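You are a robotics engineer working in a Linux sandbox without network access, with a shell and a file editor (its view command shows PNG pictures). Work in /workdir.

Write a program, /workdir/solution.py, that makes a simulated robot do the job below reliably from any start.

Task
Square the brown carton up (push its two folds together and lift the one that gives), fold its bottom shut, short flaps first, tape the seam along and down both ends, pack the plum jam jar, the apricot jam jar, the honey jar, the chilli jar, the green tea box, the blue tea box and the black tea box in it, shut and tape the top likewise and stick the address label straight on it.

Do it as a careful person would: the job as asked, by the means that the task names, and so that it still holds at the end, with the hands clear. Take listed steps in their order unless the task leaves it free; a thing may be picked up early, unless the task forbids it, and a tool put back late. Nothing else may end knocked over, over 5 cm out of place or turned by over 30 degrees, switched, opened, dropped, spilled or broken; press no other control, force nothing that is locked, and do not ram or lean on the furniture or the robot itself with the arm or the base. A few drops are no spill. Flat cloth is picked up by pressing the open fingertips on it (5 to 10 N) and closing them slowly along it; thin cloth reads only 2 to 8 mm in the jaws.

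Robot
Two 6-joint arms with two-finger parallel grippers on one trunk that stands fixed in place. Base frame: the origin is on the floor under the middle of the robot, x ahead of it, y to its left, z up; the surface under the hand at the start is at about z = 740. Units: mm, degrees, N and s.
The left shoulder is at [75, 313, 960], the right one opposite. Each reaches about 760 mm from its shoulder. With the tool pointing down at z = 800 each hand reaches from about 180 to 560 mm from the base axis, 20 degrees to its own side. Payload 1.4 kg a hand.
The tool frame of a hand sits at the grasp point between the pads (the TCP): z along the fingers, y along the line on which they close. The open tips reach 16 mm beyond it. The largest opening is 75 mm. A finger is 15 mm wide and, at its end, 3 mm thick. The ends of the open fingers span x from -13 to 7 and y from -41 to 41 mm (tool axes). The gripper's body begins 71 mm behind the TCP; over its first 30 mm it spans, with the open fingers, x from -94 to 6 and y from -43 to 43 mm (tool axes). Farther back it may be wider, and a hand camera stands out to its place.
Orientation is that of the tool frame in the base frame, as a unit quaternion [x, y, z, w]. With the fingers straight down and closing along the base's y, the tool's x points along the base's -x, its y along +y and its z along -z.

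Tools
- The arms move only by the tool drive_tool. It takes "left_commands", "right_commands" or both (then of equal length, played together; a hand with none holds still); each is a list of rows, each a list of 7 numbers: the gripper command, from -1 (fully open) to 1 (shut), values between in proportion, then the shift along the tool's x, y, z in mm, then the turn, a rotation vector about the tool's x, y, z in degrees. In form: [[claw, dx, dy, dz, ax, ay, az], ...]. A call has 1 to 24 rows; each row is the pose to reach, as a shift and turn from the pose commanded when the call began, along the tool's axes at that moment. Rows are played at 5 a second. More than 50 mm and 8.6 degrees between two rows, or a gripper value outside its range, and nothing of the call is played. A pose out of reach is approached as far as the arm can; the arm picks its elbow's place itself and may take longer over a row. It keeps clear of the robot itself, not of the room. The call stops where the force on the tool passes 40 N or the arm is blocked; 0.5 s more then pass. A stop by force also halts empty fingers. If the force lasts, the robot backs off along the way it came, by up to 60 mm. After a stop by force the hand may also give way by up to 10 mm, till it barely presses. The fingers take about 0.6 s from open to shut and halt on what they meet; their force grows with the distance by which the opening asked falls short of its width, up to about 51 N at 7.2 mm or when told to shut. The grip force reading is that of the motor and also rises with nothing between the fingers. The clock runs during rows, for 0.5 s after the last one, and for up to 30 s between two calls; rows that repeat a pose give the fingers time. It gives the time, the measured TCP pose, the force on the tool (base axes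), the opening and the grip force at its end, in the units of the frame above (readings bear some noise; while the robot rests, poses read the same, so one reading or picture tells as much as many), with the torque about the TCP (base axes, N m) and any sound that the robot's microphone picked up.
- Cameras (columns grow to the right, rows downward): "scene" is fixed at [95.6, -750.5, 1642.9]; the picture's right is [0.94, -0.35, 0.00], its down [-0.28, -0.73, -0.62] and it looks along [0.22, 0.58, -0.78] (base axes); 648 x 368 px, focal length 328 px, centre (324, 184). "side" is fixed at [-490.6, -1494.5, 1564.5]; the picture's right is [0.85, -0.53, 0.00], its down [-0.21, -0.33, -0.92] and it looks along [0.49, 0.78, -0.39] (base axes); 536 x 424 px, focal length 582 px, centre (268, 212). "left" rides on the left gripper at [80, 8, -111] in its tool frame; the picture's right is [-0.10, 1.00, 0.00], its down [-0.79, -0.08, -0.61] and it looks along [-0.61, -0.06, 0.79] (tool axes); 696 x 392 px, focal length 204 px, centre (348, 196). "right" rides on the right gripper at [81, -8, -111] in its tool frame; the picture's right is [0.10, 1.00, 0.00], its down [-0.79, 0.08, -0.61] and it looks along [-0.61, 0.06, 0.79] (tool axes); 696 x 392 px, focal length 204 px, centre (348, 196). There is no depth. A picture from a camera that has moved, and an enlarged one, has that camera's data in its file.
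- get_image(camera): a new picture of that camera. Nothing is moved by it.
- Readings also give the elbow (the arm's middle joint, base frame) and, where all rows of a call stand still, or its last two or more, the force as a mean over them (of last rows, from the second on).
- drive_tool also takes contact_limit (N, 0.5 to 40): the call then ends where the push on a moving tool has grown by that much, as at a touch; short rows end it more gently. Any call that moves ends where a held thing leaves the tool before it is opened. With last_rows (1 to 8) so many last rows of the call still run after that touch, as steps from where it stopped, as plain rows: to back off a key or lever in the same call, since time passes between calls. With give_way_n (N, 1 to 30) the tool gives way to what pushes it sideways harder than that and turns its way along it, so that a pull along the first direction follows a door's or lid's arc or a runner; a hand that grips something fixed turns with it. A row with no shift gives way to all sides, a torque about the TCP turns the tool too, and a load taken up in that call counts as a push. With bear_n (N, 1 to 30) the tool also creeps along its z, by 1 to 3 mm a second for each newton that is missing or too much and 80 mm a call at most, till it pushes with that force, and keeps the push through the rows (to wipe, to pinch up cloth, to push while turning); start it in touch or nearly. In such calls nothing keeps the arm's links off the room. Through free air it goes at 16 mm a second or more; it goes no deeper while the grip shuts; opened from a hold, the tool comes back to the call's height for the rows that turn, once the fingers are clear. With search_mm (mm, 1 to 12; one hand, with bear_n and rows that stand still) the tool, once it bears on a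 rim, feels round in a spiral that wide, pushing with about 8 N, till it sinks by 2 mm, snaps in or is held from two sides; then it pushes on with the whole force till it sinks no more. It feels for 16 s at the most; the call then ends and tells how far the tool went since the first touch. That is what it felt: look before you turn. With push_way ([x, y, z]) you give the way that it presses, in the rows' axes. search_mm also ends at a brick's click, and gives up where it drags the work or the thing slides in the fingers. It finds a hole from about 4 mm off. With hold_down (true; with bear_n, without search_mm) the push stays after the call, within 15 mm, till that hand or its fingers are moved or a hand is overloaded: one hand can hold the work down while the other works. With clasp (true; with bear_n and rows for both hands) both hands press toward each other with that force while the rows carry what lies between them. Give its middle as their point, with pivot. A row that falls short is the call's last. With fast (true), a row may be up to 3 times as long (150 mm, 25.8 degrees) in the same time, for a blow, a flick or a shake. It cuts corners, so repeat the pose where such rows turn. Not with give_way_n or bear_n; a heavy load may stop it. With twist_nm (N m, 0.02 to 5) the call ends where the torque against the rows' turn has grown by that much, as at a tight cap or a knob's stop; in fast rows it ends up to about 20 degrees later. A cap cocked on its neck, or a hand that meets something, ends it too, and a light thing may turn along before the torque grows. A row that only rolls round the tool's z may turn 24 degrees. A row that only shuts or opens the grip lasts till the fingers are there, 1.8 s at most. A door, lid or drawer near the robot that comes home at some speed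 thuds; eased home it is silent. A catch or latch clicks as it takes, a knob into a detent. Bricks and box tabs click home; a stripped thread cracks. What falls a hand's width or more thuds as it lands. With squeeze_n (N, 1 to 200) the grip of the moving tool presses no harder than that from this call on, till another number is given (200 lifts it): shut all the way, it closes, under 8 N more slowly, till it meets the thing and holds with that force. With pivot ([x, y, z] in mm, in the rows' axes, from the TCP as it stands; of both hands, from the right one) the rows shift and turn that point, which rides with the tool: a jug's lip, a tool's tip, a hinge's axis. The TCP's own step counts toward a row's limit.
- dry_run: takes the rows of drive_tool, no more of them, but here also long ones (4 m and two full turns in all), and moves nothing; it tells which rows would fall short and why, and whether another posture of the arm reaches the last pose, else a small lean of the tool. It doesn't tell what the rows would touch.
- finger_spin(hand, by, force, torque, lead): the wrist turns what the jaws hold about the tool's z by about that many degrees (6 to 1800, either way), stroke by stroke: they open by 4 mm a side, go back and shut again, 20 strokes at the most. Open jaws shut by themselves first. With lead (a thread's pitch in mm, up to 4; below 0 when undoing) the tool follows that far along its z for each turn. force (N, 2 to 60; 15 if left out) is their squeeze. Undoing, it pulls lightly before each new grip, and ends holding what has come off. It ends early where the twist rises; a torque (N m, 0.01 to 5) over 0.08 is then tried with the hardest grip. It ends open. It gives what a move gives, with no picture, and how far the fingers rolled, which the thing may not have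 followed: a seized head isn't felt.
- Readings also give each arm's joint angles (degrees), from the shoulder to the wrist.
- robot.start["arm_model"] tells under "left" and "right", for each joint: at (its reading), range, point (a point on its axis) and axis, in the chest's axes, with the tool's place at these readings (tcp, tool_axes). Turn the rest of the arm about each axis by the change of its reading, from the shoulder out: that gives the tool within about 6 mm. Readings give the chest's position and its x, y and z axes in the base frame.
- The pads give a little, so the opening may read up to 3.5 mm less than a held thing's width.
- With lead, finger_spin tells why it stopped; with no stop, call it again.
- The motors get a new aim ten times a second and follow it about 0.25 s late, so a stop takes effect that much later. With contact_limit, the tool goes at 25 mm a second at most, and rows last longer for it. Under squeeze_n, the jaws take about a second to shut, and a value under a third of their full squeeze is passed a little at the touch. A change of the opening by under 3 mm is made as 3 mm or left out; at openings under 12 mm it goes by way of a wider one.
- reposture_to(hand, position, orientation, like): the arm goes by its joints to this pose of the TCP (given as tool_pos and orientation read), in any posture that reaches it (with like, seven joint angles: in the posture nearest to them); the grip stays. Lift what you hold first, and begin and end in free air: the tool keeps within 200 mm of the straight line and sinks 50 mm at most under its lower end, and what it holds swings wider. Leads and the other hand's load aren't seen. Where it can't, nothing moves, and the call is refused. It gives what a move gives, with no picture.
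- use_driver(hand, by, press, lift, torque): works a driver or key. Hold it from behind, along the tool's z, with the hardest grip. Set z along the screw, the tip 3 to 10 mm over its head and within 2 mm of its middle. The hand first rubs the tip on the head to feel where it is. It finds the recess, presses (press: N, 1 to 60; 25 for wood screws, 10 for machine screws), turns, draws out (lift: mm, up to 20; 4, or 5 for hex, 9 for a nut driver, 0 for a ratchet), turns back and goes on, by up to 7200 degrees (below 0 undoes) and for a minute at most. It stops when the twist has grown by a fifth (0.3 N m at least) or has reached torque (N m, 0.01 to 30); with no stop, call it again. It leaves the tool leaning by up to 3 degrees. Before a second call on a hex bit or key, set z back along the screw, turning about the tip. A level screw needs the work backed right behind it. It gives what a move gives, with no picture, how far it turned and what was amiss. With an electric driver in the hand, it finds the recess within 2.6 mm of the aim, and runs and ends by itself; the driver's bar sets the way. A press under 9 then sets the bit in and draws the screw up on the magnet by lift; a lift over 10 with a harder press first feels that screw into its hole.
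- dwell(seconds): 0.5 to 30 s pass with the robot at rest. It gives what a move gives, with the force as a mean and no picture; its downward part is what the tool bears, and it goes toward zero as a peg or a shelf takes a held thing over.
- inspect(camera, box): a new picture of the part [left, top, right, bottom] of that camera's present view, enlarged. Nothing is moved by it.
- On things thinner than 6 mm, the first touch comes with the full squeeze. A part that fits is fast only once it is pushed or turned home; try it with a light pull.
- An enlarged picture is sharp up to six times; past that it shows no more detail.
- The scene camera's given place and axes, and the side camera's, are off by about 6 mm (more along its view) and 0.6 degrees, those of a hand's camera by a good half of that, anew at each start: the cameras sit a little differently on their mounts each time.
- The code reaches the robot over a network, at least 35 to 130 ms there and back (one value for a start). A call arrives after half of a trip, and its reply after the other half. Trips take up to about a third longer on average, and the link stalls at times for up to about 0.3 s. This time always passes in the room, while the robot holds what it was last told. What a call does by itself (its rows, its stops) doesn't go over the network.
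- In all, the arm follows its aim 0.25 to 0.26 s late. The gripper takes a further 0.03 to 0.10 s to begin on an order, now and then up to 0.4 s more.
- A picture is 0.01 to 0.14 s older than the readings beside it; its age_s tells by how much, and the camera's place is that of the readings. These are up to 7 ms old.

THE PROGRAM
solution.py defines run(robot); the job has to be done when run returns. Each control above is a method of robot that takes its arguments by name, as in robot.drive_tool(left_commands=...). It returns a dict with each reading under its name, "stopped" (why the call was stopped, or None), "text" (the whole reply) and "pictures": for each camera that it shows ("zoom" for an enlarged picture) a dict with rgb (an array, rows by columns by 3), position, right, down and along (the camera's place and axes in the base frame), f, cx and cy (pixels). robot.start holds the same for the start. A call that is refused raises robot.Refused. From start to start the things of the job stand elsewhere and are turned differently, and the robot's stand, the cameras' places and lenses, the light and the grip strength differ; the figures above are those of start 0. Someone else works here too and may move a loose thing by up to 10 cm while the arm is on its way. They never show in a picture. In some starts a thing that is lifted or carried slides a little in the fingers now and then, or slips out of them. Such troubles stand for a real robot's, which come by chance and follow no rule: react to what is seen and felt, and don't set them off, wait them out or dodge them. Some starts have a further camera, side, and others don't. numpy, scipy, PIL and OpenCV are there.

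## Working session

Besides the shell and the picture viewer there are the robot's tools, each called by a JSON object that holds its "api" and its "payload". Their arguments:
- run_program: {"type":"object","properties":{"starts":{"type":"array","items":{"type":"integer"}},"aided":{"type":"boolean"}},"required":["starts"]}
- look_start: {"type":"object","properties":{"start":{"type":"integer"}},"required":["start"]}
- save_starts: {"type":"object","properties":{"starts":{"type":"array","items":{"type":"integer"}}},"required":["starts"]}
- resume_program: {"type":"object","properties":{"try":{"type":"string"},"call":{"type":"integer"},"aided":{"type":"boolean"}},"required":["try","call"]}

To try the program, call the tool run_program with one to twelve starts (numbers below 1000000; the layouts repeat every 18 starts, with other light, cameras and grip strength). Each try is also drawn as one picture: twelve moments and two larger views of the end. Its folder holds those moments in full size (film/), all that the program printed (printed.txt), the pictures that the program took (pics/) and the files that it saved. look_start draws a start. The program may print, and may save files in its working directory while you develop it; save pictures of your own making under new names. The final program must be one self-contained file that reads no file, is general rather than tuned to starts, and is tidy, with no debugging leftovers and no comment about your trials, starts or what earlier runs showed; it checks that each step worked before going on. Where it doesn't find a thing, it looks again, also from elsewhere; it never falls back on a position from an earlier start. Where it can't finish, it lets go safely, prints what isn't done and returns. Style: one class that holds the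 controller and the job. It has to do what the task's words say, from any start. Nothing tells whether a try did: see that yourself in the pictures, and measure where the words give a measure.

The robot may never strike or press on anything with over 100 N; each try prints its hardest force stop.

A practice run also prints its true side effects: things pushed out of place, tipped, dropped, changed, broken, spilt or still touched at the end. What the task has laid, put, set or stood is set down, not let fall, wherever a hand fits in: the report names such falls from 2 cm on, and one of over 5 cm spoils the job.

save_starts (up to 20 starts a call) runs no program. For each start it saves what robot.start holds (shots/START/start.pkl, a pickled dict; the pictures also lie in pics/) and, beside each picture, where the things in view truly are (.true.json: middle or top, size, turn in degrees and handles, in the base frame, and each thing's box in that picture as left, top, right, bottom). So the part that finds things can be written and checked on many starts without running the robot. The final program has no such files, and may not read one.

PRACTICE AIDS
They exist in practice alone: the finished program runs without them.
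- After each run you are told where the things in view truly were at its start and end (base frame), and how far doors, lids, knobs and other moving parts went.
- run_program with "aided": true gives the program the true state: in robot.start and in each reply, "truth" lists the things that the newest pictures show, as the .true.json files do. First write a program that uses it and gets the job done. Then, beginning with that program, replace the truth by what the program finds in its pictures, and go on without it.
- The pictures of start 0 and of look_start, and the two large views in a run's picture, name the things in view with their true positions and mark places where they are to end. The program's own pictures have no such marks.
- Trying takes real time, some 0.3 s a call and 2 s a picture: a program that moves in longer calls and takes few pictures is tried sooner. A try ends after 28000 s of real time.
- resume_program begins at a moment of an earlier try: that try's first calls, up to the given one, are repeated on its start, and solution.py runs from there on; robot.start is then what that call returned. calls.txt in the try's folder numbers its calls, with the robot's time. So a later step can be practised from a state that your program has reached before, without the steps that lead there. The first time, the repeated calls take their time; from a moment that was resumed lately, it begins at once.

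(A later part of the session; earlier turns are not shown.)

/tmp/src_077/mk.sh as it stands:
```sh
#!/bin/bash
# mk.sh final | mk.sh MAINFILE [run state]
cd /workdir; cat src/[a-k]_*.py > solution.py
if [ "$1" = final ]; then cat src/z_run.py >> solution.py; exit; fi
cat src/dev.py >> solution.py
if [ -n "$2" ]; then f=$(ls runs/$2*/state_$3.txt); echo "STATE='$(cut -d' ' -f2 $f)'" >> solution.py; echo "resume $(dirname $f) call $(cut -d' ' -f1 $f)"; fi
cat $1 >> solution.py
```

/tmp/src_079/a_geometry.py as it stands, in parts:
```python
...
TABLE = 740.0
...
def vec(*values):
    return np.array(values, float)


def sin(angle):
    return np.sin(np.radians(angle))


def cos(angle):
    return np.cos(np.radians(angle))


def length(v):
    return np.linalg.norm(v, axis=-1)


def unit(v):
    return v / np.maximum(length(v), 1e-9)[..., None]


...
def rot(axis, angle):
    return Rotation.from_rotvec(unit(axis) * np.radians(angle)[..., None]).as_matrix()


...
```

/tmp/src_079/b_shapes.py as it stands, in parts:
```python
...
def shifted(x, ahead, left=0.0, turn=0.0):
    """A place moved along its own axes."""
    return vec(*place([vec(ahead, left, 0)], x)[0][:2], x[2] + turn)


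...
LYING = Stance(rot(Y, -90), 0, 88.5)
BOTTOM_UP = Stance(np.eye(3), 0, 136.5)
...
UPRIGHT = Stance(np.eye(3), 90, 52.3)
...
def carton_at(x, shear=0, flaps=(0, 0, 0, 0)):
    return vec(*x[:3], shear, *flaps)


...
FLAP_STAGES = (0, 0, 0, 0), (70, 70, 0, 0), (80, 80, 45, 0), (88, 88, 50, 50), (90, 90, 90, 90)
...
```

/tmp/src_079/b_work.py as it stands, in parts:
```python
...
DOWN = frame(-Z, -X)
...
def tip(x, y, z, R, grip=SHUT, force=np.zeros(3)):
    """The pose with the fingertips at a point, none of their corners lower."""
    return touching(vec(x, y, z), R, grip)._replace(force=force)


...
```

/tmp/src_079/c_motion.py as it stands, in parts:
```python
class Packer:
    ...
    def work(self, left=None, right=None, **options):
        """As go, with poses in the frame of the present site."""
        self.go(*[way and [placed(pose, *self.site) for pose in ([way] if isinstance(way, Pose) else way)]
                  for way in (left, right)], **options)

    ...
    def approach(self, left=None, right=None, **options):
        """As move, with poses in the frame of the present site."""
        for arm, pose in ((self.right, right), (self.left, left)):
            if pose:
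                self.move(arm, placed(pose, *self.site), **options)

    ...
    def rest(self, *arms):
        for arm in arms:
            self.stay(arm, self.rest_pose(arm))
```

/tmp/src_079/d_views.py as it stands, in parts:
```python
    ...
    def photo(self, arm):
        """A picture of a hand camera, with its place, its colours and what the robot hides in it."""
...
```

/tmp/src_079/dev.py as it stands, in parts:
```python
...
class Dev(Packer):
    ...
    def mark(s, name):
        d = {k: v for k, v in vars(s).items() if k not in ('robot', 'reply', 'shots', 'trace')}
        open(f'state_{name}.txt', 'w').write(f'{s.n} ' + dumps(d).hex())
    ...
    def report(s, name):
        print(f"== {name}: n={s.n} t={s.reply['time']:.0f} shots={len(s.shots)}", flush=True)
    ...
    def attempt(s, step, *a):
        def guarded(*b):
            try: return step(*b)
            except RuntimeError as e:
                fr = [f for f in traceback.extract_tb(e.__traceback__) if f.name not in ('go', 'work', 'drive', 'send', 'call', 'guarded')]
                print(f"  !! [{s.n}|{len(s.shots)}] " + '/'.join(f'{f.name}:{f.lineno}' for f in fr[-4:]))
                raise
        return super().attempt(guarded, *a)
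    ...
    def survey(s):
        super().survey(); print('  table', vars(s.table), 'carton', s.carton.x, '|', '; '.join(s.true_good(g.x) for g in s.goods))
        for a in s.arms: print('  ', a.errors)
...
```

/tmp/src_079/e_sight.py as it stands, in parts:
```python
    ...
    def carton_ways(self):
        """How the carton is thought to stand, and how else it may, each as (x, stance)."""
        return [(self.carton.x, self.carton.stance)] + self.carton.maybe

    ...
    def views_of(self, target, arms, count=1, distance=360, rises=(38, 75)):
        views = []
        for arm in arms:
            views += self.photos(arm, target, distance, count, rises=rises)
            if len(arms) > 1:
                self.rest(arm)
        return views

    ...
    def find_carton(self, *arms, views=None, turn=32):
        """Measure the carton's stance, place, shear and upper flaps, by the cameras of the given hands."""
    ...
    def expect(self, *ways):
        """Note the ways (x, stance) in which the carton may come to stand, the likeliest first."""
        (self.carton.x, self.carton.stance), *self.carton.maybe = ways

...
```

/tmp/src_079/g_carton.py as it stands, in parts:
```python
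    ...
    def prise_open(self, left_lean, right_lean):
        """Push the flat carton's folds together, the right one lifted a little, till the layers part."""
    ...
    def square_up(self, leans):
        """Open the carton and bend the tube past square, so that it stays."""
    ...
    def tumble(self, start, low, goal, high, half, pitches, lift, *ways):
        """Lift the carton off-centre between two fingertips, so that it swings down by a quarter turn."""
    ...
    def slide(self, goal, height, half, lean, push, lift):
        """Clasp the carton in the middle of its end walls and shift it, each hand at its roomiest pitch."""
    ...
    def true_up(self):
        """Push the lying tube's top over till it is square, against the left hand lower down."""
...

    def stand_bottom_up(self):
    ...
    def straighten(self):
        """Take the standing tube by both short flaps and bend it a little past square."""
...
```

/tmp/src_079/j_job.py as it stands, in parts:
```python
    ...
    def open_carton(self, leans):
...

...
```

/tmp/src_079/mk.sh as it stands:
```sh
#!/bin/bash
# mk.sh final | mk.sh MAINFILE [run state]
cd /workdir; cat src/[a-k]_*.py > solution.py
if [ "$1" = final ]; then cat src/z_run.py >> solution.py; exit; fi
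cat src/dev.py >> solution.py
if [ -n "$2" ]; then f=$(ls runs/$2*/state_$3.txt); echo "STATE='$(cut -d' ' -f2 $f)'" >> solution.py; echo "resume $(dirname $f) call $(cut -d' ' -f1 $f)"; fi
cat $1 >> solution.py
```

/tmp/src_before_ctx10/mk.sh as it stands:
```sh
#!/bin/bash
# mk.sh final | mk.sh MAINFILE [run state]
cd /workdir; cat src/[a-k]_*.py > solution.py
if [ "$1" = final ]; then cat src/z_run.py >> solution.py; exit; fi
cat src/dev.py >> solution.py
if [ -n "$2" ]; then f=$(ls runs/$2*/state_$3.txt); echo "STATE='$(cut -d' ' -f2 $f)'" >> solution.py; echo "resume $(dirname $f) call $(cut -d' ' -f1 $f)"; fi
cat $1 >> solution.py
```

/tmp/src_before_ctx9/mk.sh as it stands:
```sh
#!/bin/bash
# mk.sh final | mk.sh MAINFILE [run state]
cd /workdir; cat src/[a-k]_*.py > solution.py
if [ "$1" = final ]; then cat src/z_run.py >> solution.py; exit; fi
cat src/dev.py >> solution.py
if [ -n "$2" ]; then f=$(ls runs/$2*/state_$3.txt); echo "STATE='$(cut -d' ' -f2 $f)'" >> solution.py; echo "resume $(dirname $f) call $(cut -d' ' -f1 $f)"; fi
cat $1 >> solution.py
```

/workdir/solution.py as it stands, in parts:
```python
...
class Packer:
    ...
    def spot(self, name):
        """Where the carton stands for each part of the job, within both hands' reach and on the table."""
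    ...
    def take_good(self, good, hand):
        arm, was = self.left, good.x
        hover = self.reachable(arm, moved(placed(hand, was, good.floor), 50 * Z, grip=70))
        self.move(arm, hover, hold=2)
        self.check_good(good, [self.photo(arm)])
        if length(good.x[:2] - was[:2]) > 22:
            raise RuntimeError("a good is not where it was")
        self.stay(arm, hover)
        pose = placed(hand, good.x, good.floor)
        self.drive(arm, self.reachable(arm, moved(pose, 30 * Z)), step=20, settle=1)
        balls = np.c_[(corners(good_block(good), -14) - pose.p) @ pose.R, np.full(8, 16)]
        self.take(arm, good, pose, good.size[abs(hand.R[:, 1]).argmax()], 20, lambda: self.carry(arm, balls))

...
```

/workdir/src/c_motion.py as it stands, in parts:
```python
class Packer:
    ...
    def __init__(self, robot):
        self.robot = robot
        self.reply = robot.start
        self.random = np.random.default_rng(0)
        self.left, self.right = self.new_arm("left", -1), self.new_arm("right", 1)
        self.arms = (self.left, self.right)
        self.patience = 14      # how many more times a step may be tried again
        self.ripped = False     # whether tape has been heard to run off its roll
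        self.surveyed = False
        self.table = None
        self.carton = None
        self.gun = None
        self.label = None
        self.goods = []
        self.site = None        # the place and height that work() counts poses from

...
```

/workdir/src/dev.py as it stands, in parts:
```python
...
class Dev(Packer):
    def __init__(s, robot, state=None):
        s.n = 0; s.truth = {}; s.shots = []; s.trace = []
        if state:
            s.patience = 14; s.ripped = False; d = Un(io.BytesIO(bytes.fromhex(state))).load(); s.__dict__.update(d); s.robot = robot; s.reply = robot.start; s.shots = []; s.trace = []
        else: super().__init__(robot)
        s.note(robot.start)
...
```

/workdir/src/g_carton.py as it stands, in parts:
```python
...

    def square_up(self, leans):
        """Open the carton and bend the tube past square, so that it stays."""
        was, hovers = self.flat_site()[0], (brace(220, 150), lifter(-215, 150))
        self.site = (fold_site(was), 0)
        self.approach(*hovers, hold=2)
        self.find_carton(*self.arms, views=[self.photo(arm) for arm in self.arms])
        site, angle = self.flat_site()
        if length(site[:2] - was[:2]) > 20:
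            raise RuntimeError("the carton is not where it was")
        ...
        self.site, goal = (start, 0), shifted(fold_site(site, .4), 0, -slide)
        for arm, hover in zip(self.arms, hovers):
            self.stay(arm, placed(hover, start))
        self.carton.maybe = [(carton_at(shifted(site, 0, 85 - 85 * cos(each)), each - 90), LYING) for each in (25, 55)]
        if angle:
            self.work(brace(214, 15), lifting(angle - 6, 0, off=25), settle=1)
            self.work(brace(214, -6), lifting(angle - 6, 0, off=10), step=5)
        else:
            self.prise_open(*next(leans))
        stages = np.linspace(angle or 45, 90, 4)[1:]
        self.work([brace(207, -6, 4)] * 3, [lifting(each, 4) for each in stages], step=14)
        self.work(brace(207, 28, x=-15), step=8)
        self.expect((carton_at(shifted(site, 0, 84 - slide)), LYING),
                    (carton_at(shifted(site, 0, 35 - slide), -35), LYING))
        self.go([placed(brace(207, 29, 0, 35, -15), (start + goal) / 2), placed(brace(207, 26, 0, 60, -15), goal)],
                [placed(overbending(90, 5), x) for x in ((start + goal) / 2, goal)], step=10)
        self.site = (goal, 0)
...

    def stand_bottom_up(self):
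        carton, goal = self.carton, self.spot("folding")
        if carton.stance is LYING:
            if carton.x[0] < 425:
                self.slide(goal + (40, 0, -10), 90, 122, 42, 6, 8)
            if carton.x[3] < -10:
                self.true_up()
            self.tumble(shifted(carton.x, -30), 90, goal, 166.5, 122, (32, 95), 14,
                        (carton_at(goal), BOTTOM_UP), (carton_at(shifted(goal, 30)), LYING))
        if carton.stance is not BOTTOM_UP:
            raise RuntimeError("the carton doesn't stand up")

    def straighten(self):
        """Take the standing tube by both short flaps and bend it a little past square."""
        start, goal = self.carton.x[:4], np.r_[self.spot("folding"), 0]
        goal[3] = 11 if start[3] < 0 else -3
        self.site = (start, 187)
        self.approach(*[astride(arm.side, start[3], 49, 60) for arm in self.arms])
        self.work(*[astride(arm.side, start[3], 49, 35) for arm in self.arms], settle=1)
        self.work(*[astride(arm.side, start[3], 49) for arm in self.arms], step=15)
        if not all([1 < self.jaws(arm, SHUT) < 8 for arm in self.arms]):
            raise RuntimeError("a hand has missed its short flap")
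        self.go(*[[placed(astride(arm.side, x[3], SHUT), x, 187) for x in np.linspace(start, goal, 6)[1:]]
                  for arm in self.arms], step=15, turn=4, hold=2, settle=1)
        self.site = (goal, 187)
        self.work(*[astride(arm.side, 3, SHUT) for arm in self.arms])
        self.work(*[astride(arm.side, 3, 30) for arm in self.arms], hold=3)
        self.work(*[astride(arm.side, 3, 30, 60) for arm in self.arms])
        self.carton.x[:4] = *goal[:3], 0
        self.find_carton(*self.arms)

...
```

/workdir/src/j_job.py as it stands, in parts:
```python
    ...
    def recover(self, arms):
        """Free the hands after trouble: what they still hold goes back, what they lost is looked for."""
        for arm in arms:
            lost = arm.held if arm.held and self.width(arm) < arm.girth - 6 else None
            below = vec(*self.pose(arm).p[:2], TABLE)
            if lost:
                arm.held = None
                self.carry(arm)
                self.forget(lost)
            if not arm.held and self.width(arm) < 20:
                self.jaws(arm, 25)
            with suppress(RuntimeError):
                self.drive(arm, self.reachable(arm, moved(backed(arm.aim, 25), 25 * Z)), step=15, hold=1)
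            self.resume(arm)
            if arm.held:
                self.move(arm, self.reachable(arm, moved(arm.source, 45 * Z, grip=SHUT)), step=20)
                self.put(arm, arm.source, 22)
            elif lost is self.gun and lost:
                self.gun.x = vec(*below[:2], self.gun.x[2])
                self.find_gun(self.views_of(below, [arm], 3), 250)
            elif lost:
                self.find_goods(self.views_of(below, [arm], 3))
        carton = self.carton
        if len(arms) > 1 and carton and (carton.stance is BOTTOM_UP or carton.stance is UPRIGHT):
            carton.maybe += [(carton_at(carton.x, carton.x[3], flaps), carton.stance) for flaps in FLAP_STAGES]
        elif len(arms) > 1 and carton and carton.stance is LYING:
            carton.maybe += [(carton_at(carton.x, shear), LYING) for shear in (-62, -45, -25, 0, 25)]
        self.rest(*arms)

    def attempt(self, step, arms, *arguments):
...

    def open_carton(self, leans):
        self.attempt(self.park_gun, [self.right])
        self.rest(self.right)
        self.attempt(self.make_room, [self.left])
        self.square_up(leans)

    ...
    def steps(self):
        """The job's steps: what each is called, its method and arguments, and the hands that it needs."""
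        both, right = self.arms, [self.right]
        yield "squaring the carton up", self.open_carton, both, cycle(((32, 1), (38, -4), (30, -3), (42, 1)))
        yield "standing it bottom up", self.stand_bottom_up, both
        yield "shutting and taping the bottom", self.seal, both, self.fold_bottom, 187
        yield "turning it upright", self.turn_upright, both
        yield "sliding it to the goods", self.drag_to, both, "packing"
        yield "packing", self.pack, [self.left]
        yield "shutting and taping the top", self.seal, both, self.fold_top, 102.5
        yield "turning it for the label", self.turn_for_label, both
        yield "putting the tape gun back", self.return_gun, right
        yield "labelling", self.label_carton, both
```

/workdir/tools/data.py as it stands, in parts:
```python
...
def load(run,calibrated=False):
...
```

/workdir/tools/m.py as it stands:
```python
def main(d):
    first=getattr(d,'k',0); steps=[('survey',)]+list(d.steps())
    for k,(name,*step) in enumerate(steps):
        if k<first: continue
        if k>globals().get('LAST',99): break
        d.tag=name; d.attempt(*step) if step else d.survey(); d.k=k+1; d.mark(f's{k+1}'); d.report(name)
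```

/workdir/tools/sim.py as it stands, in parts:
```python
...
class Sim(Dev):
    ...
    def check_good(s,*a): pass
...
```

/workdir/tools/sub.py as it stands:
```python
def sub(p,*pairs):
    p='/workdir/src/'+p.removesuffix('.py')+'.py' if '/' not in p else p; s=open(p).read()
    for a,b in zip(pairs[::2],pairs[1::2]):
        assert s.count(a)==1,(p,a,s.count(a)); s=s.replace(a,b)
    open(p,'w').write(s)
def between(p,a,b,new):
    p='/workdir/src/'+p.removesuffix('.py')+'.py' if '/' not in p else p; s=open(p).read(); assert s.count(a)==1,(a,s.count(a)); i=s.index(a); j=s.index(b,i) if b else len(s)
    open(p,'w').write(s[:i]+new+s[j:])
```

View /workdir/view/a.png

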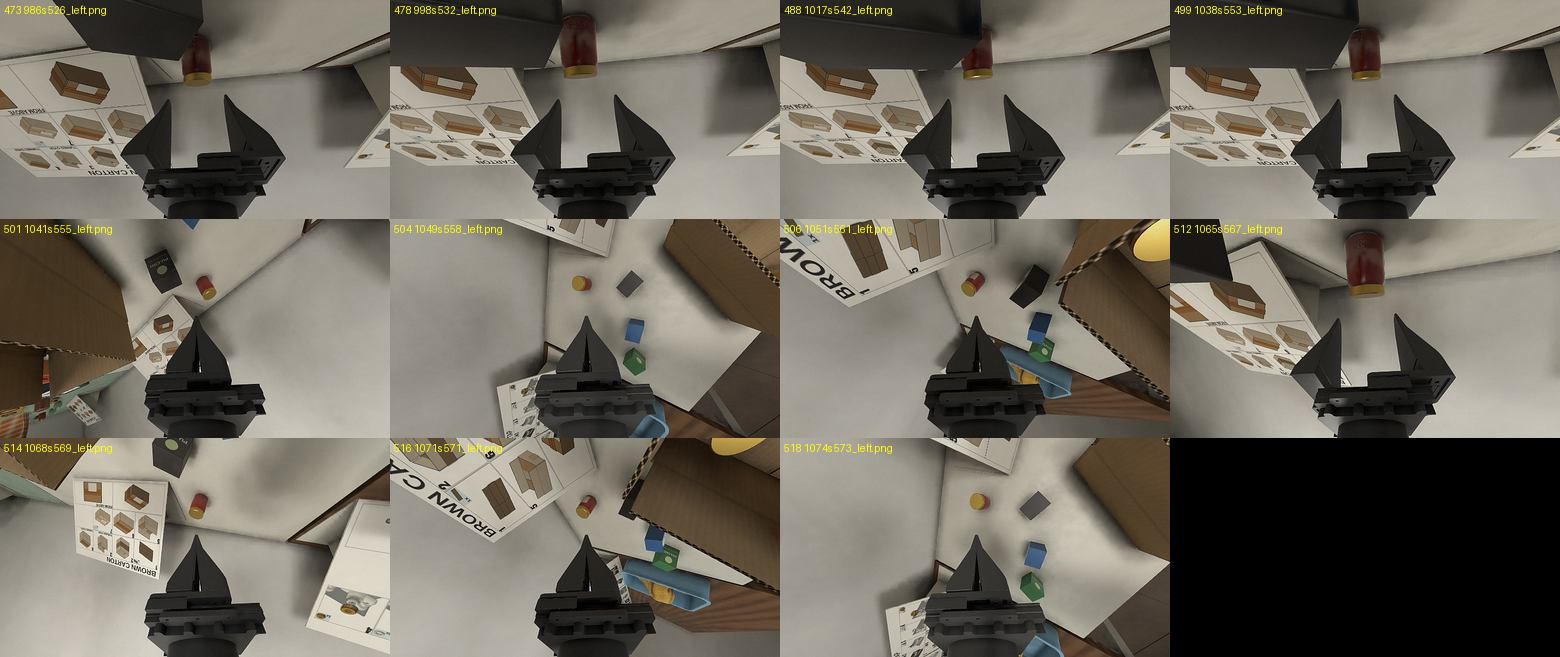

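```bash
cd /workdir && cat src/b_image.py | sed -n 60,178p; cat src/d_views.py; cat tools/ov.py | head -30; ls tools
```

```text
        side = pixels[b] - pixels[a]
        outward = unit(side[:, ::-1] * (1, -1))
        hulls.append((outward, (outward * pixels[a]).sum(1)))
        ends = np.r_[0, np.cumsum(np.minimum(length(side), 500))]
        along = np.arange(spacing / 2, ends[-1], spacing)
        k = np.searchsorted(ends, along) - 1
        t = (along - ends[k]) / np.diff(ends)[k]
        mix = np.zeros((len(k), len(pixels)))
        mix[np.arange(len(k)), a[k]], mix[np.arange(len(k)), b[k]] = 1 - t, t
        weights.append(mix)
        normals.append(outward[k])
    weights, normals = np.vstack(weights), np.vstack(normals)
    points = weights @ np.vstack(parts)
    beside = project(view, points) + 2 * normals
    free = (points - view.p) @ view.R[:, 2] > 40
    for outward, offset in hulls:
        free &= (beside @ outward.T - offset).max(1) > 0
    return weights[free], normals[free]


def edges(view, image, hidden, parts, reach):
    """Where the picture shows the outline: weights, normals and pixels, and how many points were in view."""
    weights, normals = silhouette(view, parts)
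    steps = np.arange(-reach - 2, reach + 2.1, .5)
    lines = project(view, weights @ np.vstack(parts))[:, None] + normals[:, None] * steps[:, None]
    values, blind = sample(image, lines), sample(hidden, lines, 1.0) > 0
    drop = (values[:, :-6] - values[:, 6:]) * ~(blind[:, :-6] | blind[:, 6:])
    before, peak, after = drop[:, :-2], drop[:, 1:-1], drop[:, 2:]
    offsets = steps[4:-4] + .25 * (after - before) / np.maximum(2 * peak - before - after, 1e-6)
    merit = peak * (peak >= np.maximum(before, after)) * np.exp(-.5 * (steps[4:-4] / reach) ** 2)
    best, centre = (np.arange(len(merit)), merit.argmax(1)), len(steps) // 2
    seen = ~blind[:, centre - 3:centre + 4].any(1)
    found = seen & (merit[best] > .09)
    pixels = lines[:, centre] + normals * offsets[best][:, None]
    return weights[found], normals[found], pixels[found], seen.sum()


def fit(views, name, shape, guess, spread, others=(), reaches=(12, 7, 4, 3)):
    """Bring the outline of shape(x), a list of convex parts, onto the edges in the pictures.

    Gives x, its standard errors, and for each view the outline points that match and that are in view.
    """
    layers = [(view, look(view, name), hiding(view, others, shape(guess))) for view in views]
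    x, spread = guess, vec(*spread)

    def misses(trial):
        points = np.vstack(shape(trial))
        return np.concatenate([((project(view, weights @ points) - pixels) * normals).sum(1)
                               for view, (weights, normals, pixels, _) in zip(views, found)])

    for reach in reaches:
        found = [edges(*layer, shape(x), reach) for layer in layers]
        miss = misses(x)
        slopes = np.stack([misses(x + step) - miss for step in np.diag(spread / 1000)], 1) * 1000
        change = np.zeros(len(x))
        for scale in reach / vec(1, 2, 3, 4, 4, 4):
            trust = 1 / (1 + ((miss + slopes @ change) / scale) ** 2) / scale ** 2 / 4
            information = slopes.T * trust @ slopes + np.eye(len(x))
            change = -np.linalg.solve(information, slopes.T @ (trust * miss) + (x - guess) / spread)
        x = x + change * spread
    close = np.split(abs(misses(x)) < reaches[-1] / 1.5, np.cumsum([len(each[0]) for each in found])[:-1])
    matched, seen = vec(*map(np.sum, close)), vec(*[each[3] for each in found])
    return SimpleNamespace(x=x, errors=spread * np.sqrt(np.diag(np.linalg.inv(information))), matched=matched,
                           seen=seen, support=matched.sum() / (seen.sum() + 5))


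def scan(views, name, shape, guess, span, yaws, others=(), step=8, count=1):
    """The best (x, score) for shape(x) within a span round a guess, at places well apart."""
    shifts = vec(*product(*(np.arange(-side, side + 1, step) for side in span), (0,)))
    scores = np.zeros((len(yaws), len(shifts)))
    for view in views:
        hidden = hiding(view, others, shape(guess))
        image = cv2.GaussianBlur(np.clip(look(view, name), 0, 1), (0, 0), 1.5)
        for row, yaw in zip(scores, yaws):
            parts = shape(vec(*guess[:2], yaw, *guess[3:]))
            weights, normals = silhouette(view, parts, 2)
            few = np.linspace(0, len(weights), min(len(weights), 32), endpoint=False).astype(int)
            points, across = weights[few] @ np.vstack(parts), normals[few] @ view.R[:, :2].T * step * 1.2
            inner, outer = (project(view, shifts[:, None] + points + sign * across) for sign in (-1, 1))
            seen = (sample(hidden, inner, 1.0) + sample(hidden, outer, 1.0)) == 0
            row += ((sample(image, inner) - sample(image, outer)) * seen).sum(1) / 32 / len(views)
    best, places = scores.max(0), []
    for _ in range(count):
        k = best.argmax()
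        places.append((vec(*(guess[:2] + shifts[k, :2]), yaws[scores[:, k].argmax()], *guess[3:]), best[k]))
        best[length(shifts - shifts[k]) < 3 * step] = -1
    return places


def search(views, name, shape, guess, spread, others, span, turn, step):
    """The best fit within a span and a turn round a guess."""
    yaws = guess[2] + np.arange(-turn, turn + 1., 8)
    starts = [guess] + [x for x, _ in scan(views, name, shape, guess, (span, span), yaws, others, step, 2)]
    fits = [fit(views, name, shape, x, spread, others, 2 + step * vec(1, .6, .3, .2)) for x in starts]
    return max(fits, key=lambda one: one.matched.sum() * one.support)


GRID = np.stack(np.meshgrid(np.arange(100., 860, 5), np.arange(-740., 740, 5), TABLE, indexing="ij"), -1)[:, :, 0]


def carve(views, name, height, others=(), points=GRID):
    """For points raised by some height, how well all pictures agree that they have a look."""
    total, weight = 0.0, .15
    for view in views:
        pixels = project(view, points + Z * height)
        seen = sample(hiding(view, others), pixels, 1.0) == 0
        seen = seen * np.minimum(350 / length(points - view.p), 1) ** 2
        total, weight = total + seen * np.clip(sample(look(view, name), pixels), 0, 1), weight + seen
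    return total / weight


def peaks(chart, count):
    chart, places = cv2.GaussianBlur(chart, (0, 0), 2), []
    while len(places) < count and chart.max() > .2:
        places.append(GRID.reshape(-1, 3)[chart.argmax()])
        chart[length(GRID - places[-1]) < 42] = 0
    return places


    # ------------------------------------------------------------ taking pictures

    def viewpoints(self, arm, target, distance, count=1, rises=(50, 90), turns=(0, 360), squint=0, spread=False):
        """Poses from which the hand camera shows a target clear of the fingers, up to the squint aside.

        A single one lies near the arm's present posture; several lie far from each other, in
        the eye's place or, with spread, in the joints.
        """
        n = 1500
        rise = self.random.uniform(*rises, n)
        gaze = -level(self.random.uniform(*turns, n)) * cos(rise)[:, None] - Z * sin(rise)[:, None]
        eye = target - gaze * distance * self.random.uniform(.9, 1.1, (n, 1))
        aside = self.random.uniform(-squint, squint, (n, 1))
        sight = frame(vec(-sin(17), 0, cos(17)) * cos(aside) + Y * sin(aside), X)
        R = frame(gaze, level(self.random.uniform(0, 360, n))) @ sight.transpose(0, 2, 1)
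        p = eye - R @ arm.camera.p
        q = self.exact(arm, p, R)
        keep = np.flatnonzero(slack(q) > 8)
        keep = keep[self.clearances(arm, q[keep], SHUT, self.obstacles()).min(1) > 35] if len(keep) else keep
        if not len(keep):
            raise RuntimeError(f"the {arm.name} hand finds no place to look from")
        here = self.solve(arm, arm.aim)
        chosen = [keep[length(q[keep] - here).argmin()]]
        place = q * (1, 1, 1, 1.5, 1.5, .8) if spread else eye
        while len(chosen) < count:
            chosen.append(keep[length(place[keep, None] - place[chosen]).min(1).argmax()])
        tour = chosen[:1]
        for _ in chosen[1:]:
            tour.append(min(set(chosen) - set(tour), key=lambda k: abs(q[k] - q[tour[-1]]).max(), default=tour[0]))
        return [Pose(p[k], R[k]) for k in tour]

    def aim_camera(self, view):
        """Set a view's place and axes from its joint readings and the arm's calibration."""
        arm = view.arm
        p, R = self.true_pose(arm, view.q)[:2]
        view.p = p + R @ (arm.camera.p + arm.errors[9:12])
        view.R = R @ Rotation.from_rotvec(arm.errors[12:], degrees=True).as_matrix() @ arm.camera.R
        return view

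    def photo(self, arm):
        """A picture of a hand camera, with its place, its colours and what the robot hides in it."""
        picture = self.call("get_image", camera=arm.name)["pictures"][arm.name]
        R = camera_axes(picture) @ arm.camera.R.T
        q = inverse(arm.side, picture["position"] - R @ arm.camera.p, R) + PLAY * arm.way
        view = SimpleNamespace(arm=arm, q=q, rgb=picture["rgb"], f=picture["f"],
                               middle=vec(picture["cx"], picture["cy"]))
        view.robot = [(each, self.joints(each), self.width(each)) for each in self.arms]
        return self.develop(self.aim_camera(view))

    def develop(self, view):
        parts = []
        for arm, q, width in view.robot:
            own = arm is view.arm
            groups = self.outline(arm, (view.q if own else q + SAG * gravity(q))[None], width)
            for balls in groups[:4 if own else 5] + groups[-5:]:
                reach = balls[0, :, None, 3:] * .9 + (0 if own else 10)
                parts.append((balls[0, :, None, :3] + reach * CUBE @ view.R.T).reshape(-1, 3))
        view.hidden = cover(view, parts, 6)
        rgb = cv2.GaussianBlur(view.rgb.astype(np.float32), (0, 0), .7)
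        table = project(view, vec(*product(range(330, 600, 10), range(-580, 480, 10), (TABLE,))))
        colours = sample(rgb, table[sample(view.hidden, table, 1.0) == 0])
        colours = colours[colours.max(1) < 250]
        if len(colours) > 300:
            colours = colours[colours[:, 2] >= np.percentile(colours[:, 2], 70)]
            view.arm.casts.append(np.median(colours / (colours[:, 2:] + 1), axis=0))
        colour = rgb / np.median(view.arm.casts or [np.ones(3)], axis=0)
        view.colour = (colour / (np.percentile(colour[..., 2], 92) + 1)).astype(np.float32)
        return view

    def photos(self, arm, target, distance, count=1, **options):
        views = []
        for pose in self.viewpoints(arm, target, distance, count, **options):
            self.move(arm, pose._replace(grip=SHUT), hold=2)
            views.append(self.photo(arm))
        return views

from data import *
def draw(v,parts,color=(0,255,0),img=None,hid=True):
    img=np.ascontiguousarray(v.rgb.copy()) if img is None else img
    if hid: img[v.hidden>0]=(img[v.hidden>0]*.6+vec(0,0,100)).astype(np.uint8)
    for part in parts:
        if ((part-v.p)@v.R[:,2]).min()>5: cv2.polylines(img,[cv2.convexHull((project(v,part)*16).astype(np.int32))],True,color,1,cv2.LINE_AA,4)
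    return img
def state(run,name):
    return Un(io.BytesIO(bytes.fromhex(open(f'/workdir/runs/{run}/state_{name}.txt').read().split()[1]))).load()
ba.py
ba2.py
ba3.py
ba4.py
ba5.py
data.py
drop.py
ends.py
fake.py
fit0.py
fit1.py
fit2.py
fit3.py
flap.py
flip.py
gun.py
gun2.py
kin.py
label.py
last.sh
lay.py
lib.py
lib_old.py
m.py
mk.sh
mon.py
mont.py
off.py
ov.py
p.sh
pack.py
pin.py
rect.py
s.sh
sim.py
sq.py
sub.py
summ.py
tape.py
topviews.py
tp.py
tr.py
turn.py
```

```bash
cd /workdir && src/mk.sh tools/m.py && cat tools/data.py && cat > /tmp/h1.py <<'EOF'
import sys,re,glob; sys.path.insert(0,'/workdir/tools')
from data import *
rows=[]
for d in sorted(glob.glob('/workdir/runs/077_start*'))+sorted(glob.glob('/workdir/runs/073_start*')):
    run=d.split('/')[-1]
    D=pickle.load(open(d+'/shots.pkl','rb')); tr={e['n']:e for e in D['trace']}
    for l in open(d+'/printed.txt'):
        m=re.match(r'\s+\[(\d+)\|(\d+)\] (gold|green|blue|black) \[([^\]]*)\] d=\[([^\]]*)\] s=([\d.]+)',l)
        if not m: continue
        n,k=int(m[1]),int(m[2]); x=vec(*map(float,m[4].split())); dd=vec(*map(float,m[5].split()))
        e=tr.get(n-1)
        if not e or 'take_good' not in e['where']: continue
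        a=e['arms']['left']; cam=a['p']+a['R']@vec(80,8,-111); v=cam-vec(x[0],x[1],TABLE+62)
        el=np.degrees(np.arctan2(v[2],length(v[:2]))); u=-unit(v[:2])
        rows.append((el,dd[:2]@u,dd[0]*-u[1]+dd[1]*u[0],m[3]=='gold',run,k,float(m[6])))
pickle.dump(rows,open('/tmp/rows.pkl','wb'))
for lo,hi in ((-20,15),(15,25),(25,40),(40,60),(60,91)):
    for g in (True,False):
        r=vec(*[x[1:3] for x in rows if lo<=x[0]<hi and x[3]==g])
        if len(r): print(lo,hi,'jar' if g else 'tea',len(r),'along mean %.1f sd %.1f max %.0f | side sd %.1f'%(r[:,0].mean(),r[:,0].std(),abs(r[:,0]).max(),r[:,1].std()))
print([(round(x[0]),round(x[1]),x[4][2:],x[5],'j' if x[3] else 't') for x in rows if x[0]<25])
EOF
python /tmp/h1.py
```

```text
import sys,pickle,glob,numpy as np; sys.path.insert(0,'/workdir'); sys.path.insert(0,'/workdir/tools')
from fake import *
from PIL import Image
def load(run,calibrated=False):
    D=pickle.load(open(f'/workdir/runs/{run}/shots.pkl','rb')); files=[f for f in sorted(glob.glob(f'/workdir/runs/{run}/pics/*.png'),key=lambda f:int(f.split('/')[-1].split('_')[0])) if '/000_' not in f]
    files=files[-len(D['shots']):]
    d=Dev(Fake(int(run.split('start')[1])%18)); d.truth=D['truth']
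    for a,c in zip(d.arms,D['camera']): a.camera=Pose(*c)
    V=[]
    for s,f in zip(D['shots'],files):
        if calibrated:
            for a,e in zip(d.arms,s['errors']): a.errors=e
        v=SimpleNamespace(arm=getattr(d,s['hand']),q=s['q'],f=s['f'],middle=s['middle'],rgb=np.asarray(Image.open(f).convert('RGB')),robot=[(getattr(d,n),q,w) for n,q,w in s['robot']],tag=s['tag'],s=s,file=f)
        V.append(d.develop(d.aim_camera(v)))
    return d,V
def mont(ims,cols,scale,out='/workdir/view/a.png'):
    ims=[Image.fromarray(i if i.dtype==np.uint8 else (np.clip(i,0,1)*255).astype('uint8')).convert('RGB') for i in ims]; w,h=int(ims[0].width*scale),int(ims[0].height*scale)
    M=Image.new('RGB',(w*cols,h*-(-len(ims)//cols)))
    for k,i in enumerate(ims): M.paste(i.resize((w,h),Image.LANCZOS),(k%cols*w,k//cols*h))
    M.save(out)
-20 15 tea 1 along mean 4.8 sd 0.0 max 5 | side sd 0.0
15 25 jar 3 along mean 1.0 sd 1.3 max 2 | side sd 1.5
15 25 tea 5 along mean 0.6 sd 2.6 max 4 | side sd 0.7
25 40 jar 8 along mean -0.6 sd 4.3 max 7 | side sd 2.9
25 40 tea 18 along mean 0.6 sd 3.4 max 8 | side sd 2.4
40 60 jar 1 along mean -4.5 sd 0.0 max 4 | side sd 0.0
40 60 tea 11 along mean 0.7 sd 2.0 max 4 | side sd 2.9
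60 91 jar 98 along mean -0.9 sd 2.5 max 9 | side sd 2.0
60 91 tea 75 along mean -0.5 sd 2.4 max 6 | side sd 2.3
[(18, 2, '7_start68', 36, 'j'), (18, -1, '7_start68', 38, 'j'), (18, 3, '7_start70', 87, 't'), (18, -1, '7_start71', 79, 't'), (19, 2, '7_start75', 43, 'j'), (21, -2, '7_start75', 86, 't'), (21, -1, '3_start57', 85, 't'), (16, 4, '3_start61', 92, 't'), (9, 5, '3_start64', 83, 't')]
```

```bash
cd /workdir && for d in runs/07[137]_*; do grep -B2 "Trying again.*left the" $d/printed.txt | grep -v "^--\|##\|\] gold\|\] green\|\] blue\|\] black\|carton \[" | cut -c1-130 | sed "s|^|${d#runs/0}: |"; done; cat tools/drop.py | head -50
```

```text
71_start47: Trying again: stopped in row 11 (right hand): the held thing left the tool; the commanded pose is now the measured one.
71_start50: Trying again: stopped in row 4 (right hand): the held thing left the tool; the commanded pose is now the measured one.
73_start61:   !! [579|95] pack_next:1391/move:928
73_start61: Trying again: stopped in row 8 (left hand): the held thing left the tool; the commanded pose is now the measured one.
73_start62:   !! [256|56] seal:2001/fold_bottom:1675
73_start62: Trying again: stopped in row 5 (left hand): the held thing left the tool; the commanded pose is now the measured one.
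73_start62:   !! [426|76] seal:2002/tape:1841/lay_gun:1747/move:928
73_start62: Trying again: stopped in row 5 (right hand): the held thing left the tool; the commanded pose is now the measured one.
77_start68:   !! [479|81] set_aside:1394/take_good:1337/take:1290/jaws:875
77_start68: Trying again: stopped in row 1 (left hand): the held thing left the tool; the commanded pose is now the measured one.
77_start71:   !! [408|69] pack_next:1429/take_good:1337/take:1294
77_start71: Trying again: stopped in row 3 (left hand): the held thing left the tool; the commanded pose is now the measured one.
77_start75:   !! [679|101] return_gun:1809/move_gun:1801/lay_gun:1793/move:964
77_start75: Trying again: stopped in row 14 (right hand): the held thing left the tool; the commanded pose is now the measured one.
77_start77:   !! [508|82] pack_next:1438/move:964
77_start77: Trying again: stopped in row 5 (left hand): the held thing left the tool; the commanded pose is now the measured one.
def let_fall(d,arm,goal,share,tilt=0):
    path=d.route(arm,d.solve(arm,goal),45); path=path[:max(2,int(share*len(path)))]
    way=[d.true_pose(arm,q) for q in path]; way=[w._replace(grip=SHUT) for w in way]
    d.drive(arm,way,step=30,turn=8)
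    if tilt: d.drive(arm,d.reachable(arm,arm.aim._replace(R=rot(arm.aim.R[:,1],tilt)@arm.aim.R)))
    d.jaws(arm,OPEN); d.wait(2); d.jaws(arm,SHUT); print('  DROP',arm.name,d.pose(arm).p)
def state_of(d):
    print('   truth:','; '.join(f"{k.split()[0]} {t['centre']} {t['yaw']:.0f}/{t['tilt']}" for k,t in d.truth.items() if k.endswith((' jar','tea box','tape gun')) and t.get('tilt')))
def tidy(d):
    for _ in range(6):
        lying=[g for g in d.all_goods() if not standing(g.size)]; print('   lying',[(g.look,g.size,g.x) for g in lying]); state_of(d)
        if not lying: return
        d.set_aside(d.handiest(lying))
def main(d):
    d.survey(); rng=np.random.default_rng(int(abs(d.carton.x[0])*1000)); arm=d.left
    for look_ in (('gold',),('green','blue','black')):
        try:
            ways=[(*d.graded(g,packing_grips(g.size,10 if g.look=='gold' else 180))[0],g) for g in d.goods if g.look in look_ and standing(g.size)]
            _,grip,good=max(ways,key=lambda w:w[0]); d.take_good(good,grip.before)
            goal=d.reachable(arm,Pose(vec(*d.spot('packing')[:2],TABLE+285),arm.aim.R))
            let_fall(d,arm,d.reachable(arm,moved(arm.aim,vec(0,0,rng.uniform(80,200)))),1,rng.choice((-25,25)))
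            d.recover([arm]); d.attempt(tidy,[arm],d)
        except RuntimeError as e: print('GAVE UP',e)
        d.report('drop')
    d.rest(arm); arm=d.right
    d.attempt(d.park_gun,[arm]); d.take_gun(TAPING_GRIP)
    let_fall(d,arm,placed(rolling(d.gun.grip,-200,50,85),d.spot('taping'),rng.choice((187,102.5))),rng.uniform(.3,1))
    at=arm.aim.p; arm.held=None; d.carry(arm); d.tag='fallen'; d.gun.x=vec(*at[:2],0); d.mark('fallen')
    d.views_of(vec(*at[:2],TABLE),[arm],4,400); t=d.truth['red tape gun']; print('GUN',{k:t[k] for k in('centre','yaw','tilt','handles')})
```

```bash
cd /workdir && for d in runs/076_*; do echo -n "${d#runs/076_}: "; grep "DROP right\|^GUN" $d/printed.txt | tr -d "'" | tr '\n' ' ' | cut -c1-190; echo; done; grep -n "tape gun" runs/073_start62/printed.txt | head -5 | cut -c1-200
```

```text
start0:   DROP right [ 639.1 -378.5  913.6] GUN {centre: [589.0, -390.0, 769.0], yaw: -83.0, tilt: 0, handles: [[561.0, -299.0, 769.0]]} 

start1:   DROP right [ 620.9 -307.   994.8] GUN {centre: [666.0, -211.0, 827.0], yaw: 59.0, tilt: 90, handles: [[641.0, -253.0, 908.0]]} 

start12:   DROP right [ 616.4 -194.  1106. ] GUN {centre: [524.0, -305.0, 771.0], yaw: 128.0, tilt: 174, handles: [[567.0, -390.0, 763.0]]} 

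start13:   DROP right [ 589.5 -242.4 1052.7] GUN {centre: [477.0, -261.0, 769.0], yaw: 0.0, tilt: 0, handles: [[383.0, -279.0, 769.0]]} 

start14:   DROP right [ 625.1 -190.2 1106. ] GUN {centre: [796.0, -308.0, 769.0], yaw: 145.0, tilt: 0, handles: [[883.0, -347.0, 769.0]]} 

start15:   DROP right [ 500.4 -312.2  932.8] GUN {centre: [545.0, -322.0, 803.0], yaw: 98.0, tilt: 30, handles: [[572.0, -405.0, 840.0]]} 

start16:   DROP right [ 622.9 -200.1 1081.4] GUN {centre: [429.0, -259.0, 769.0], yaw: 5.0, tilt: 0, handles: [[337.0, -284.0, 769.0]]} 

start17:   DROP right [ 507.6 -351.3  931. ] GUN {centre: [445.0, -312.0, 769.0], yaw: 4.0, tilt: 0, handles: [[353.0, -335.0, 769.0]]} 

start2:   DROP right [ 607.7 -202.  1088.5] GUN {centre: [477.0, -262.0, 769.0], yaw: 0.0, tilt: 0, handles: [[383.0, -279.0, 769.0]]} 

start3:   DROP right [ 609.6 -211.9 1147.7] GUN {centre: [681.0, -456.0, 767.0], yaw: 115.0, tilt: 176, handles: [[705.0, -548.0, 761.0]]} 

start4:   DROP right [ 508.3 -367.7  935.5] GUN {centre: [513.0, -399.0, 806.0], yaw: 124.0, tilt: 90, handles: [[564.0, -475.0, 832.0]]} 

start5:   DROP right [ 559.2 -294.1  983.9] GUN {centre: [619.0, -280.0, 789.0], yaw: 169.0, tilt: 90, handles: [[711.0, -298.0, 772.0]]} 

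1:  [82|33] tape gun [ 432 -405    3] d=[-58  95   3] s=0.89 k=0/1 true [444.0, -401.0, 769.0] 4.0
7:  [84|34] tape gun [ 435 -406    4] d=[ 3 -1  1] s=0.90 k=0/1 true [444.0, -401.0, 769.0] 4.0
8:  [99|35] tape gun [ 406 -494   40] d=[6 6 0] s=0.85 k=0/1 true [413.0, -497.0, 769.0] 39.0
32:  [305|61] tape gun [ 400 -497   39] d=[-7 -3 -1] s=0.85 k=0/1 true [413.0, -497.0, 769.0] 39.0
44:  [392|74] tape gun [ 411 -503   38] d=[11 -6 -1] s=0.90 k=0/1 true [423.0, -503.0, 769.0] 38.0
```

```bash
cd /workdir && cat > /tmp/e2.py <<'EOF'
import sys; sys.path.insert(0,'/workdir/tools')
from sub import *
between('g_carton','    def stand_bottom_up(self):','    def straighten(self):','''    def stand_bottom_up(self):
        """Swing the lying tube onto its end. It has to be nearly square for that, or it gives way between the hands."""
        carton, goal = self.carton, self.spot("folding")
        for allowed in range(5, 17, 2):
            if carton.stance is not LYING:
                break
            if carton.x[3] < -22:
                self.square_up()
            elif carton.x[0] < 425:
                self.slide(goal + (40, 0, -10), 90, 122, 42, 6, 8)
            elif carton.x[3] < -allowed:
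                self.true_up()
            else:
                self.tumble(shifted(carton.x, -30), 90, goal, 166.5, 122, (32, 95), 14, (carton_at(goal), BOTTOM_UP),
                            (carton_at(shifted(goal, 30)), LYING), (carton_at(shifted(goal, 30, 30), -50), LYING))
        if carton.stance is not BOTTOM_UP:
            raise RuntimeError("the carton doesn't stand up")

''')
sub('g_carton','def square_up(self, leans):','def square_up(self):','self.prise_open(*next(leans))','self.prise_open(*next(self.leans))')
sub('j_job','def open_carton(self, leans):','def open_carton(self):','self.square_up(leans)','self.square_up()',
 'self.open_carton, both, cycle(((32, 1), (38, -4), (30, -3), (42, 1)))','self.open_carton, both',
'''        carton = self.carton
        if len(arms) > 1 and carton and (carton.stance is BOTTOM_UP or carton.stance is UPRIGHT):
            carton.maybe += [(carton_at(carton.x, carton.x[3], flaps), carton.stance) for flaps in FLAP_STAGES]
        elif len(arms) > 1 and carton and carton.stance is LYING:
            carton.maybe += [(carton_at(carton.x, shear), LYING) for shear in (-62, -45, -25, 0, 25)]
        self.rest(*arms)
''','''        if len(arms) > 1 and self.carton:
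            self.doubt_carton()
        self.rest(*arms)

    def doubt_carton(self):
        """After trouble, a standing carton's flaps may stand otherwise, and a lying one may have sheared."""
        carton, lying = self.carton, [x for x, stance in self.carton_ways() if stance is LYING]
        if carton.stance is BOTTOM_UP or carton.stance is UPRIGHT:
            carton.maybe += [(carton_at(carton.x, carton.x[3], flaps), carton.stance) for flaps in FLAP_STAGES]
        if lying and carton.stance:
            carton.maybe += [(carton_at(lying[0], shear), LYING) for shear in (-62, -45, -25, 0, 25)]
''')
sub('c_motion','''        self.ripped = False  ''','''        self.leans = cycle(((32, 1), (38, -4), (30, -3), (42, 1)))    # of the hands, for each try at opening the carton
        self.ripped = False  ''')
sub('f_goods','''        self.check_good(good, [self.photo(arm)])
        if length(good.x[:2] - was[:2]) > 22:
''','''        views = [self.photo(arm)]
        if views[0].p[2] < TABLE + good.size[2] + 35:    # a level view hardly tells the distance
            views += self.views_of(vec(*was[:2], TABLE + 30), [arm], 1, 280, (50, 85))
        self.check_good(good, views)
        if length(good.x[:2] - was[:2]) > 22:
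''')
sub('dev','s.patience = 14; s.ripped','s.leans = cycle(((32, 1), (38, -4))); s.patience = 14; s.ripped')
EOF
python /tmp/e2.py; awk 'length>120 {print FILENAME": "FNR": "$0}' src/[a-k]_*.py
cat > tools/t80.py <<'EOF'
def knock(d):
    """dev: push the lying tube's top over to the right, so that it falls in"""
    x = d.carton.x; d.site = (vec(*x[:3]), 0)
    d.approach(tip(-20, 170, 230, rot(X, -32) @ DOWN)); d.work(tip(-20, 150, 145, rot(X, -32) @ DOWN))
    d.work([tip(-20, 122 - 145 * sin(a), 145 * cos(a), rot(X, -32) @ DOWN) for a in range(0, 66, 8)], step=10, hold=2)
    d.work(tip(-20, 60, 260, rot(X, -32) @ DOWN)); d.rest(d.left)
    d.expect((carton_at(d.spot('folding')), BOTTOM_UP), (carton_at(shifted(x, 0, -60), -50), LYING)); d.find_carton(*d.arms)
def main(d):
    steps=list(d.steps()); d.survey(); d.attempt(*steps[0][1:]); d.k=2; d.mark('s2'); d.report('squaring')
    if d.carton.x[0] > 430 and d.carton.x[1] > -100: print('KNOCK'); knock(d)
    d.attempt(*steps[1][1:]); d.k=3; d.mark('s3'); d.report('standing')
EOF
src/mk.sh tools/m.py && tools/s.sh 8 11 2>&1 | grep -v aside | cut -c1-150 | tail; src/mk.sh tools/t80.py
```

```text
  label 0 1.0 carton [425. -50.   2.] {'name': 'address label', 'centre': [558.0, -545.0, 815.0], 'size': [76.0, 114.0, 0.0], 'yaw': -124.0, 'tilt': 0
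 total 1304 calls 459
layout 11 {'near': np.float64(160.0), 'middle': np.float64(-45.0)} C [362.6 -15.    0. ] G [ 283. -329.    0.] L [ 413. -455.    0.]
   gun [ 283. -329.    0.] -> [ 540. -320.  -70.]
 3 shutting and taping the bottom t=549 cpu=4: crease_short_flaps:1682 r miss 5mm 12deg q=[-6 22 67 86 60 79]; hold_short_flaps:1699 l links 46; fold_
 7 shutting and taping the top t=1092 cpu=3: fold_top:1792 l links 50; fold_top:1793 l links 51; shut_far_flap:1720 l cam 62; tape:1930 l links 51
   gun [ 540. -320.  -70.] -> [ 283. -329.    0.]
  [418|0] label in hand 0 support 1.00
  label 0 1.0 carton [420. -50.   2.] {'name': 'address label', 'centre': [413.0, -455.0, 815.0], 'size': [76.0, 114.0, 0.0], 'yaw': -90.0, 'tilt': 0,
 total 1239 calls 438
```

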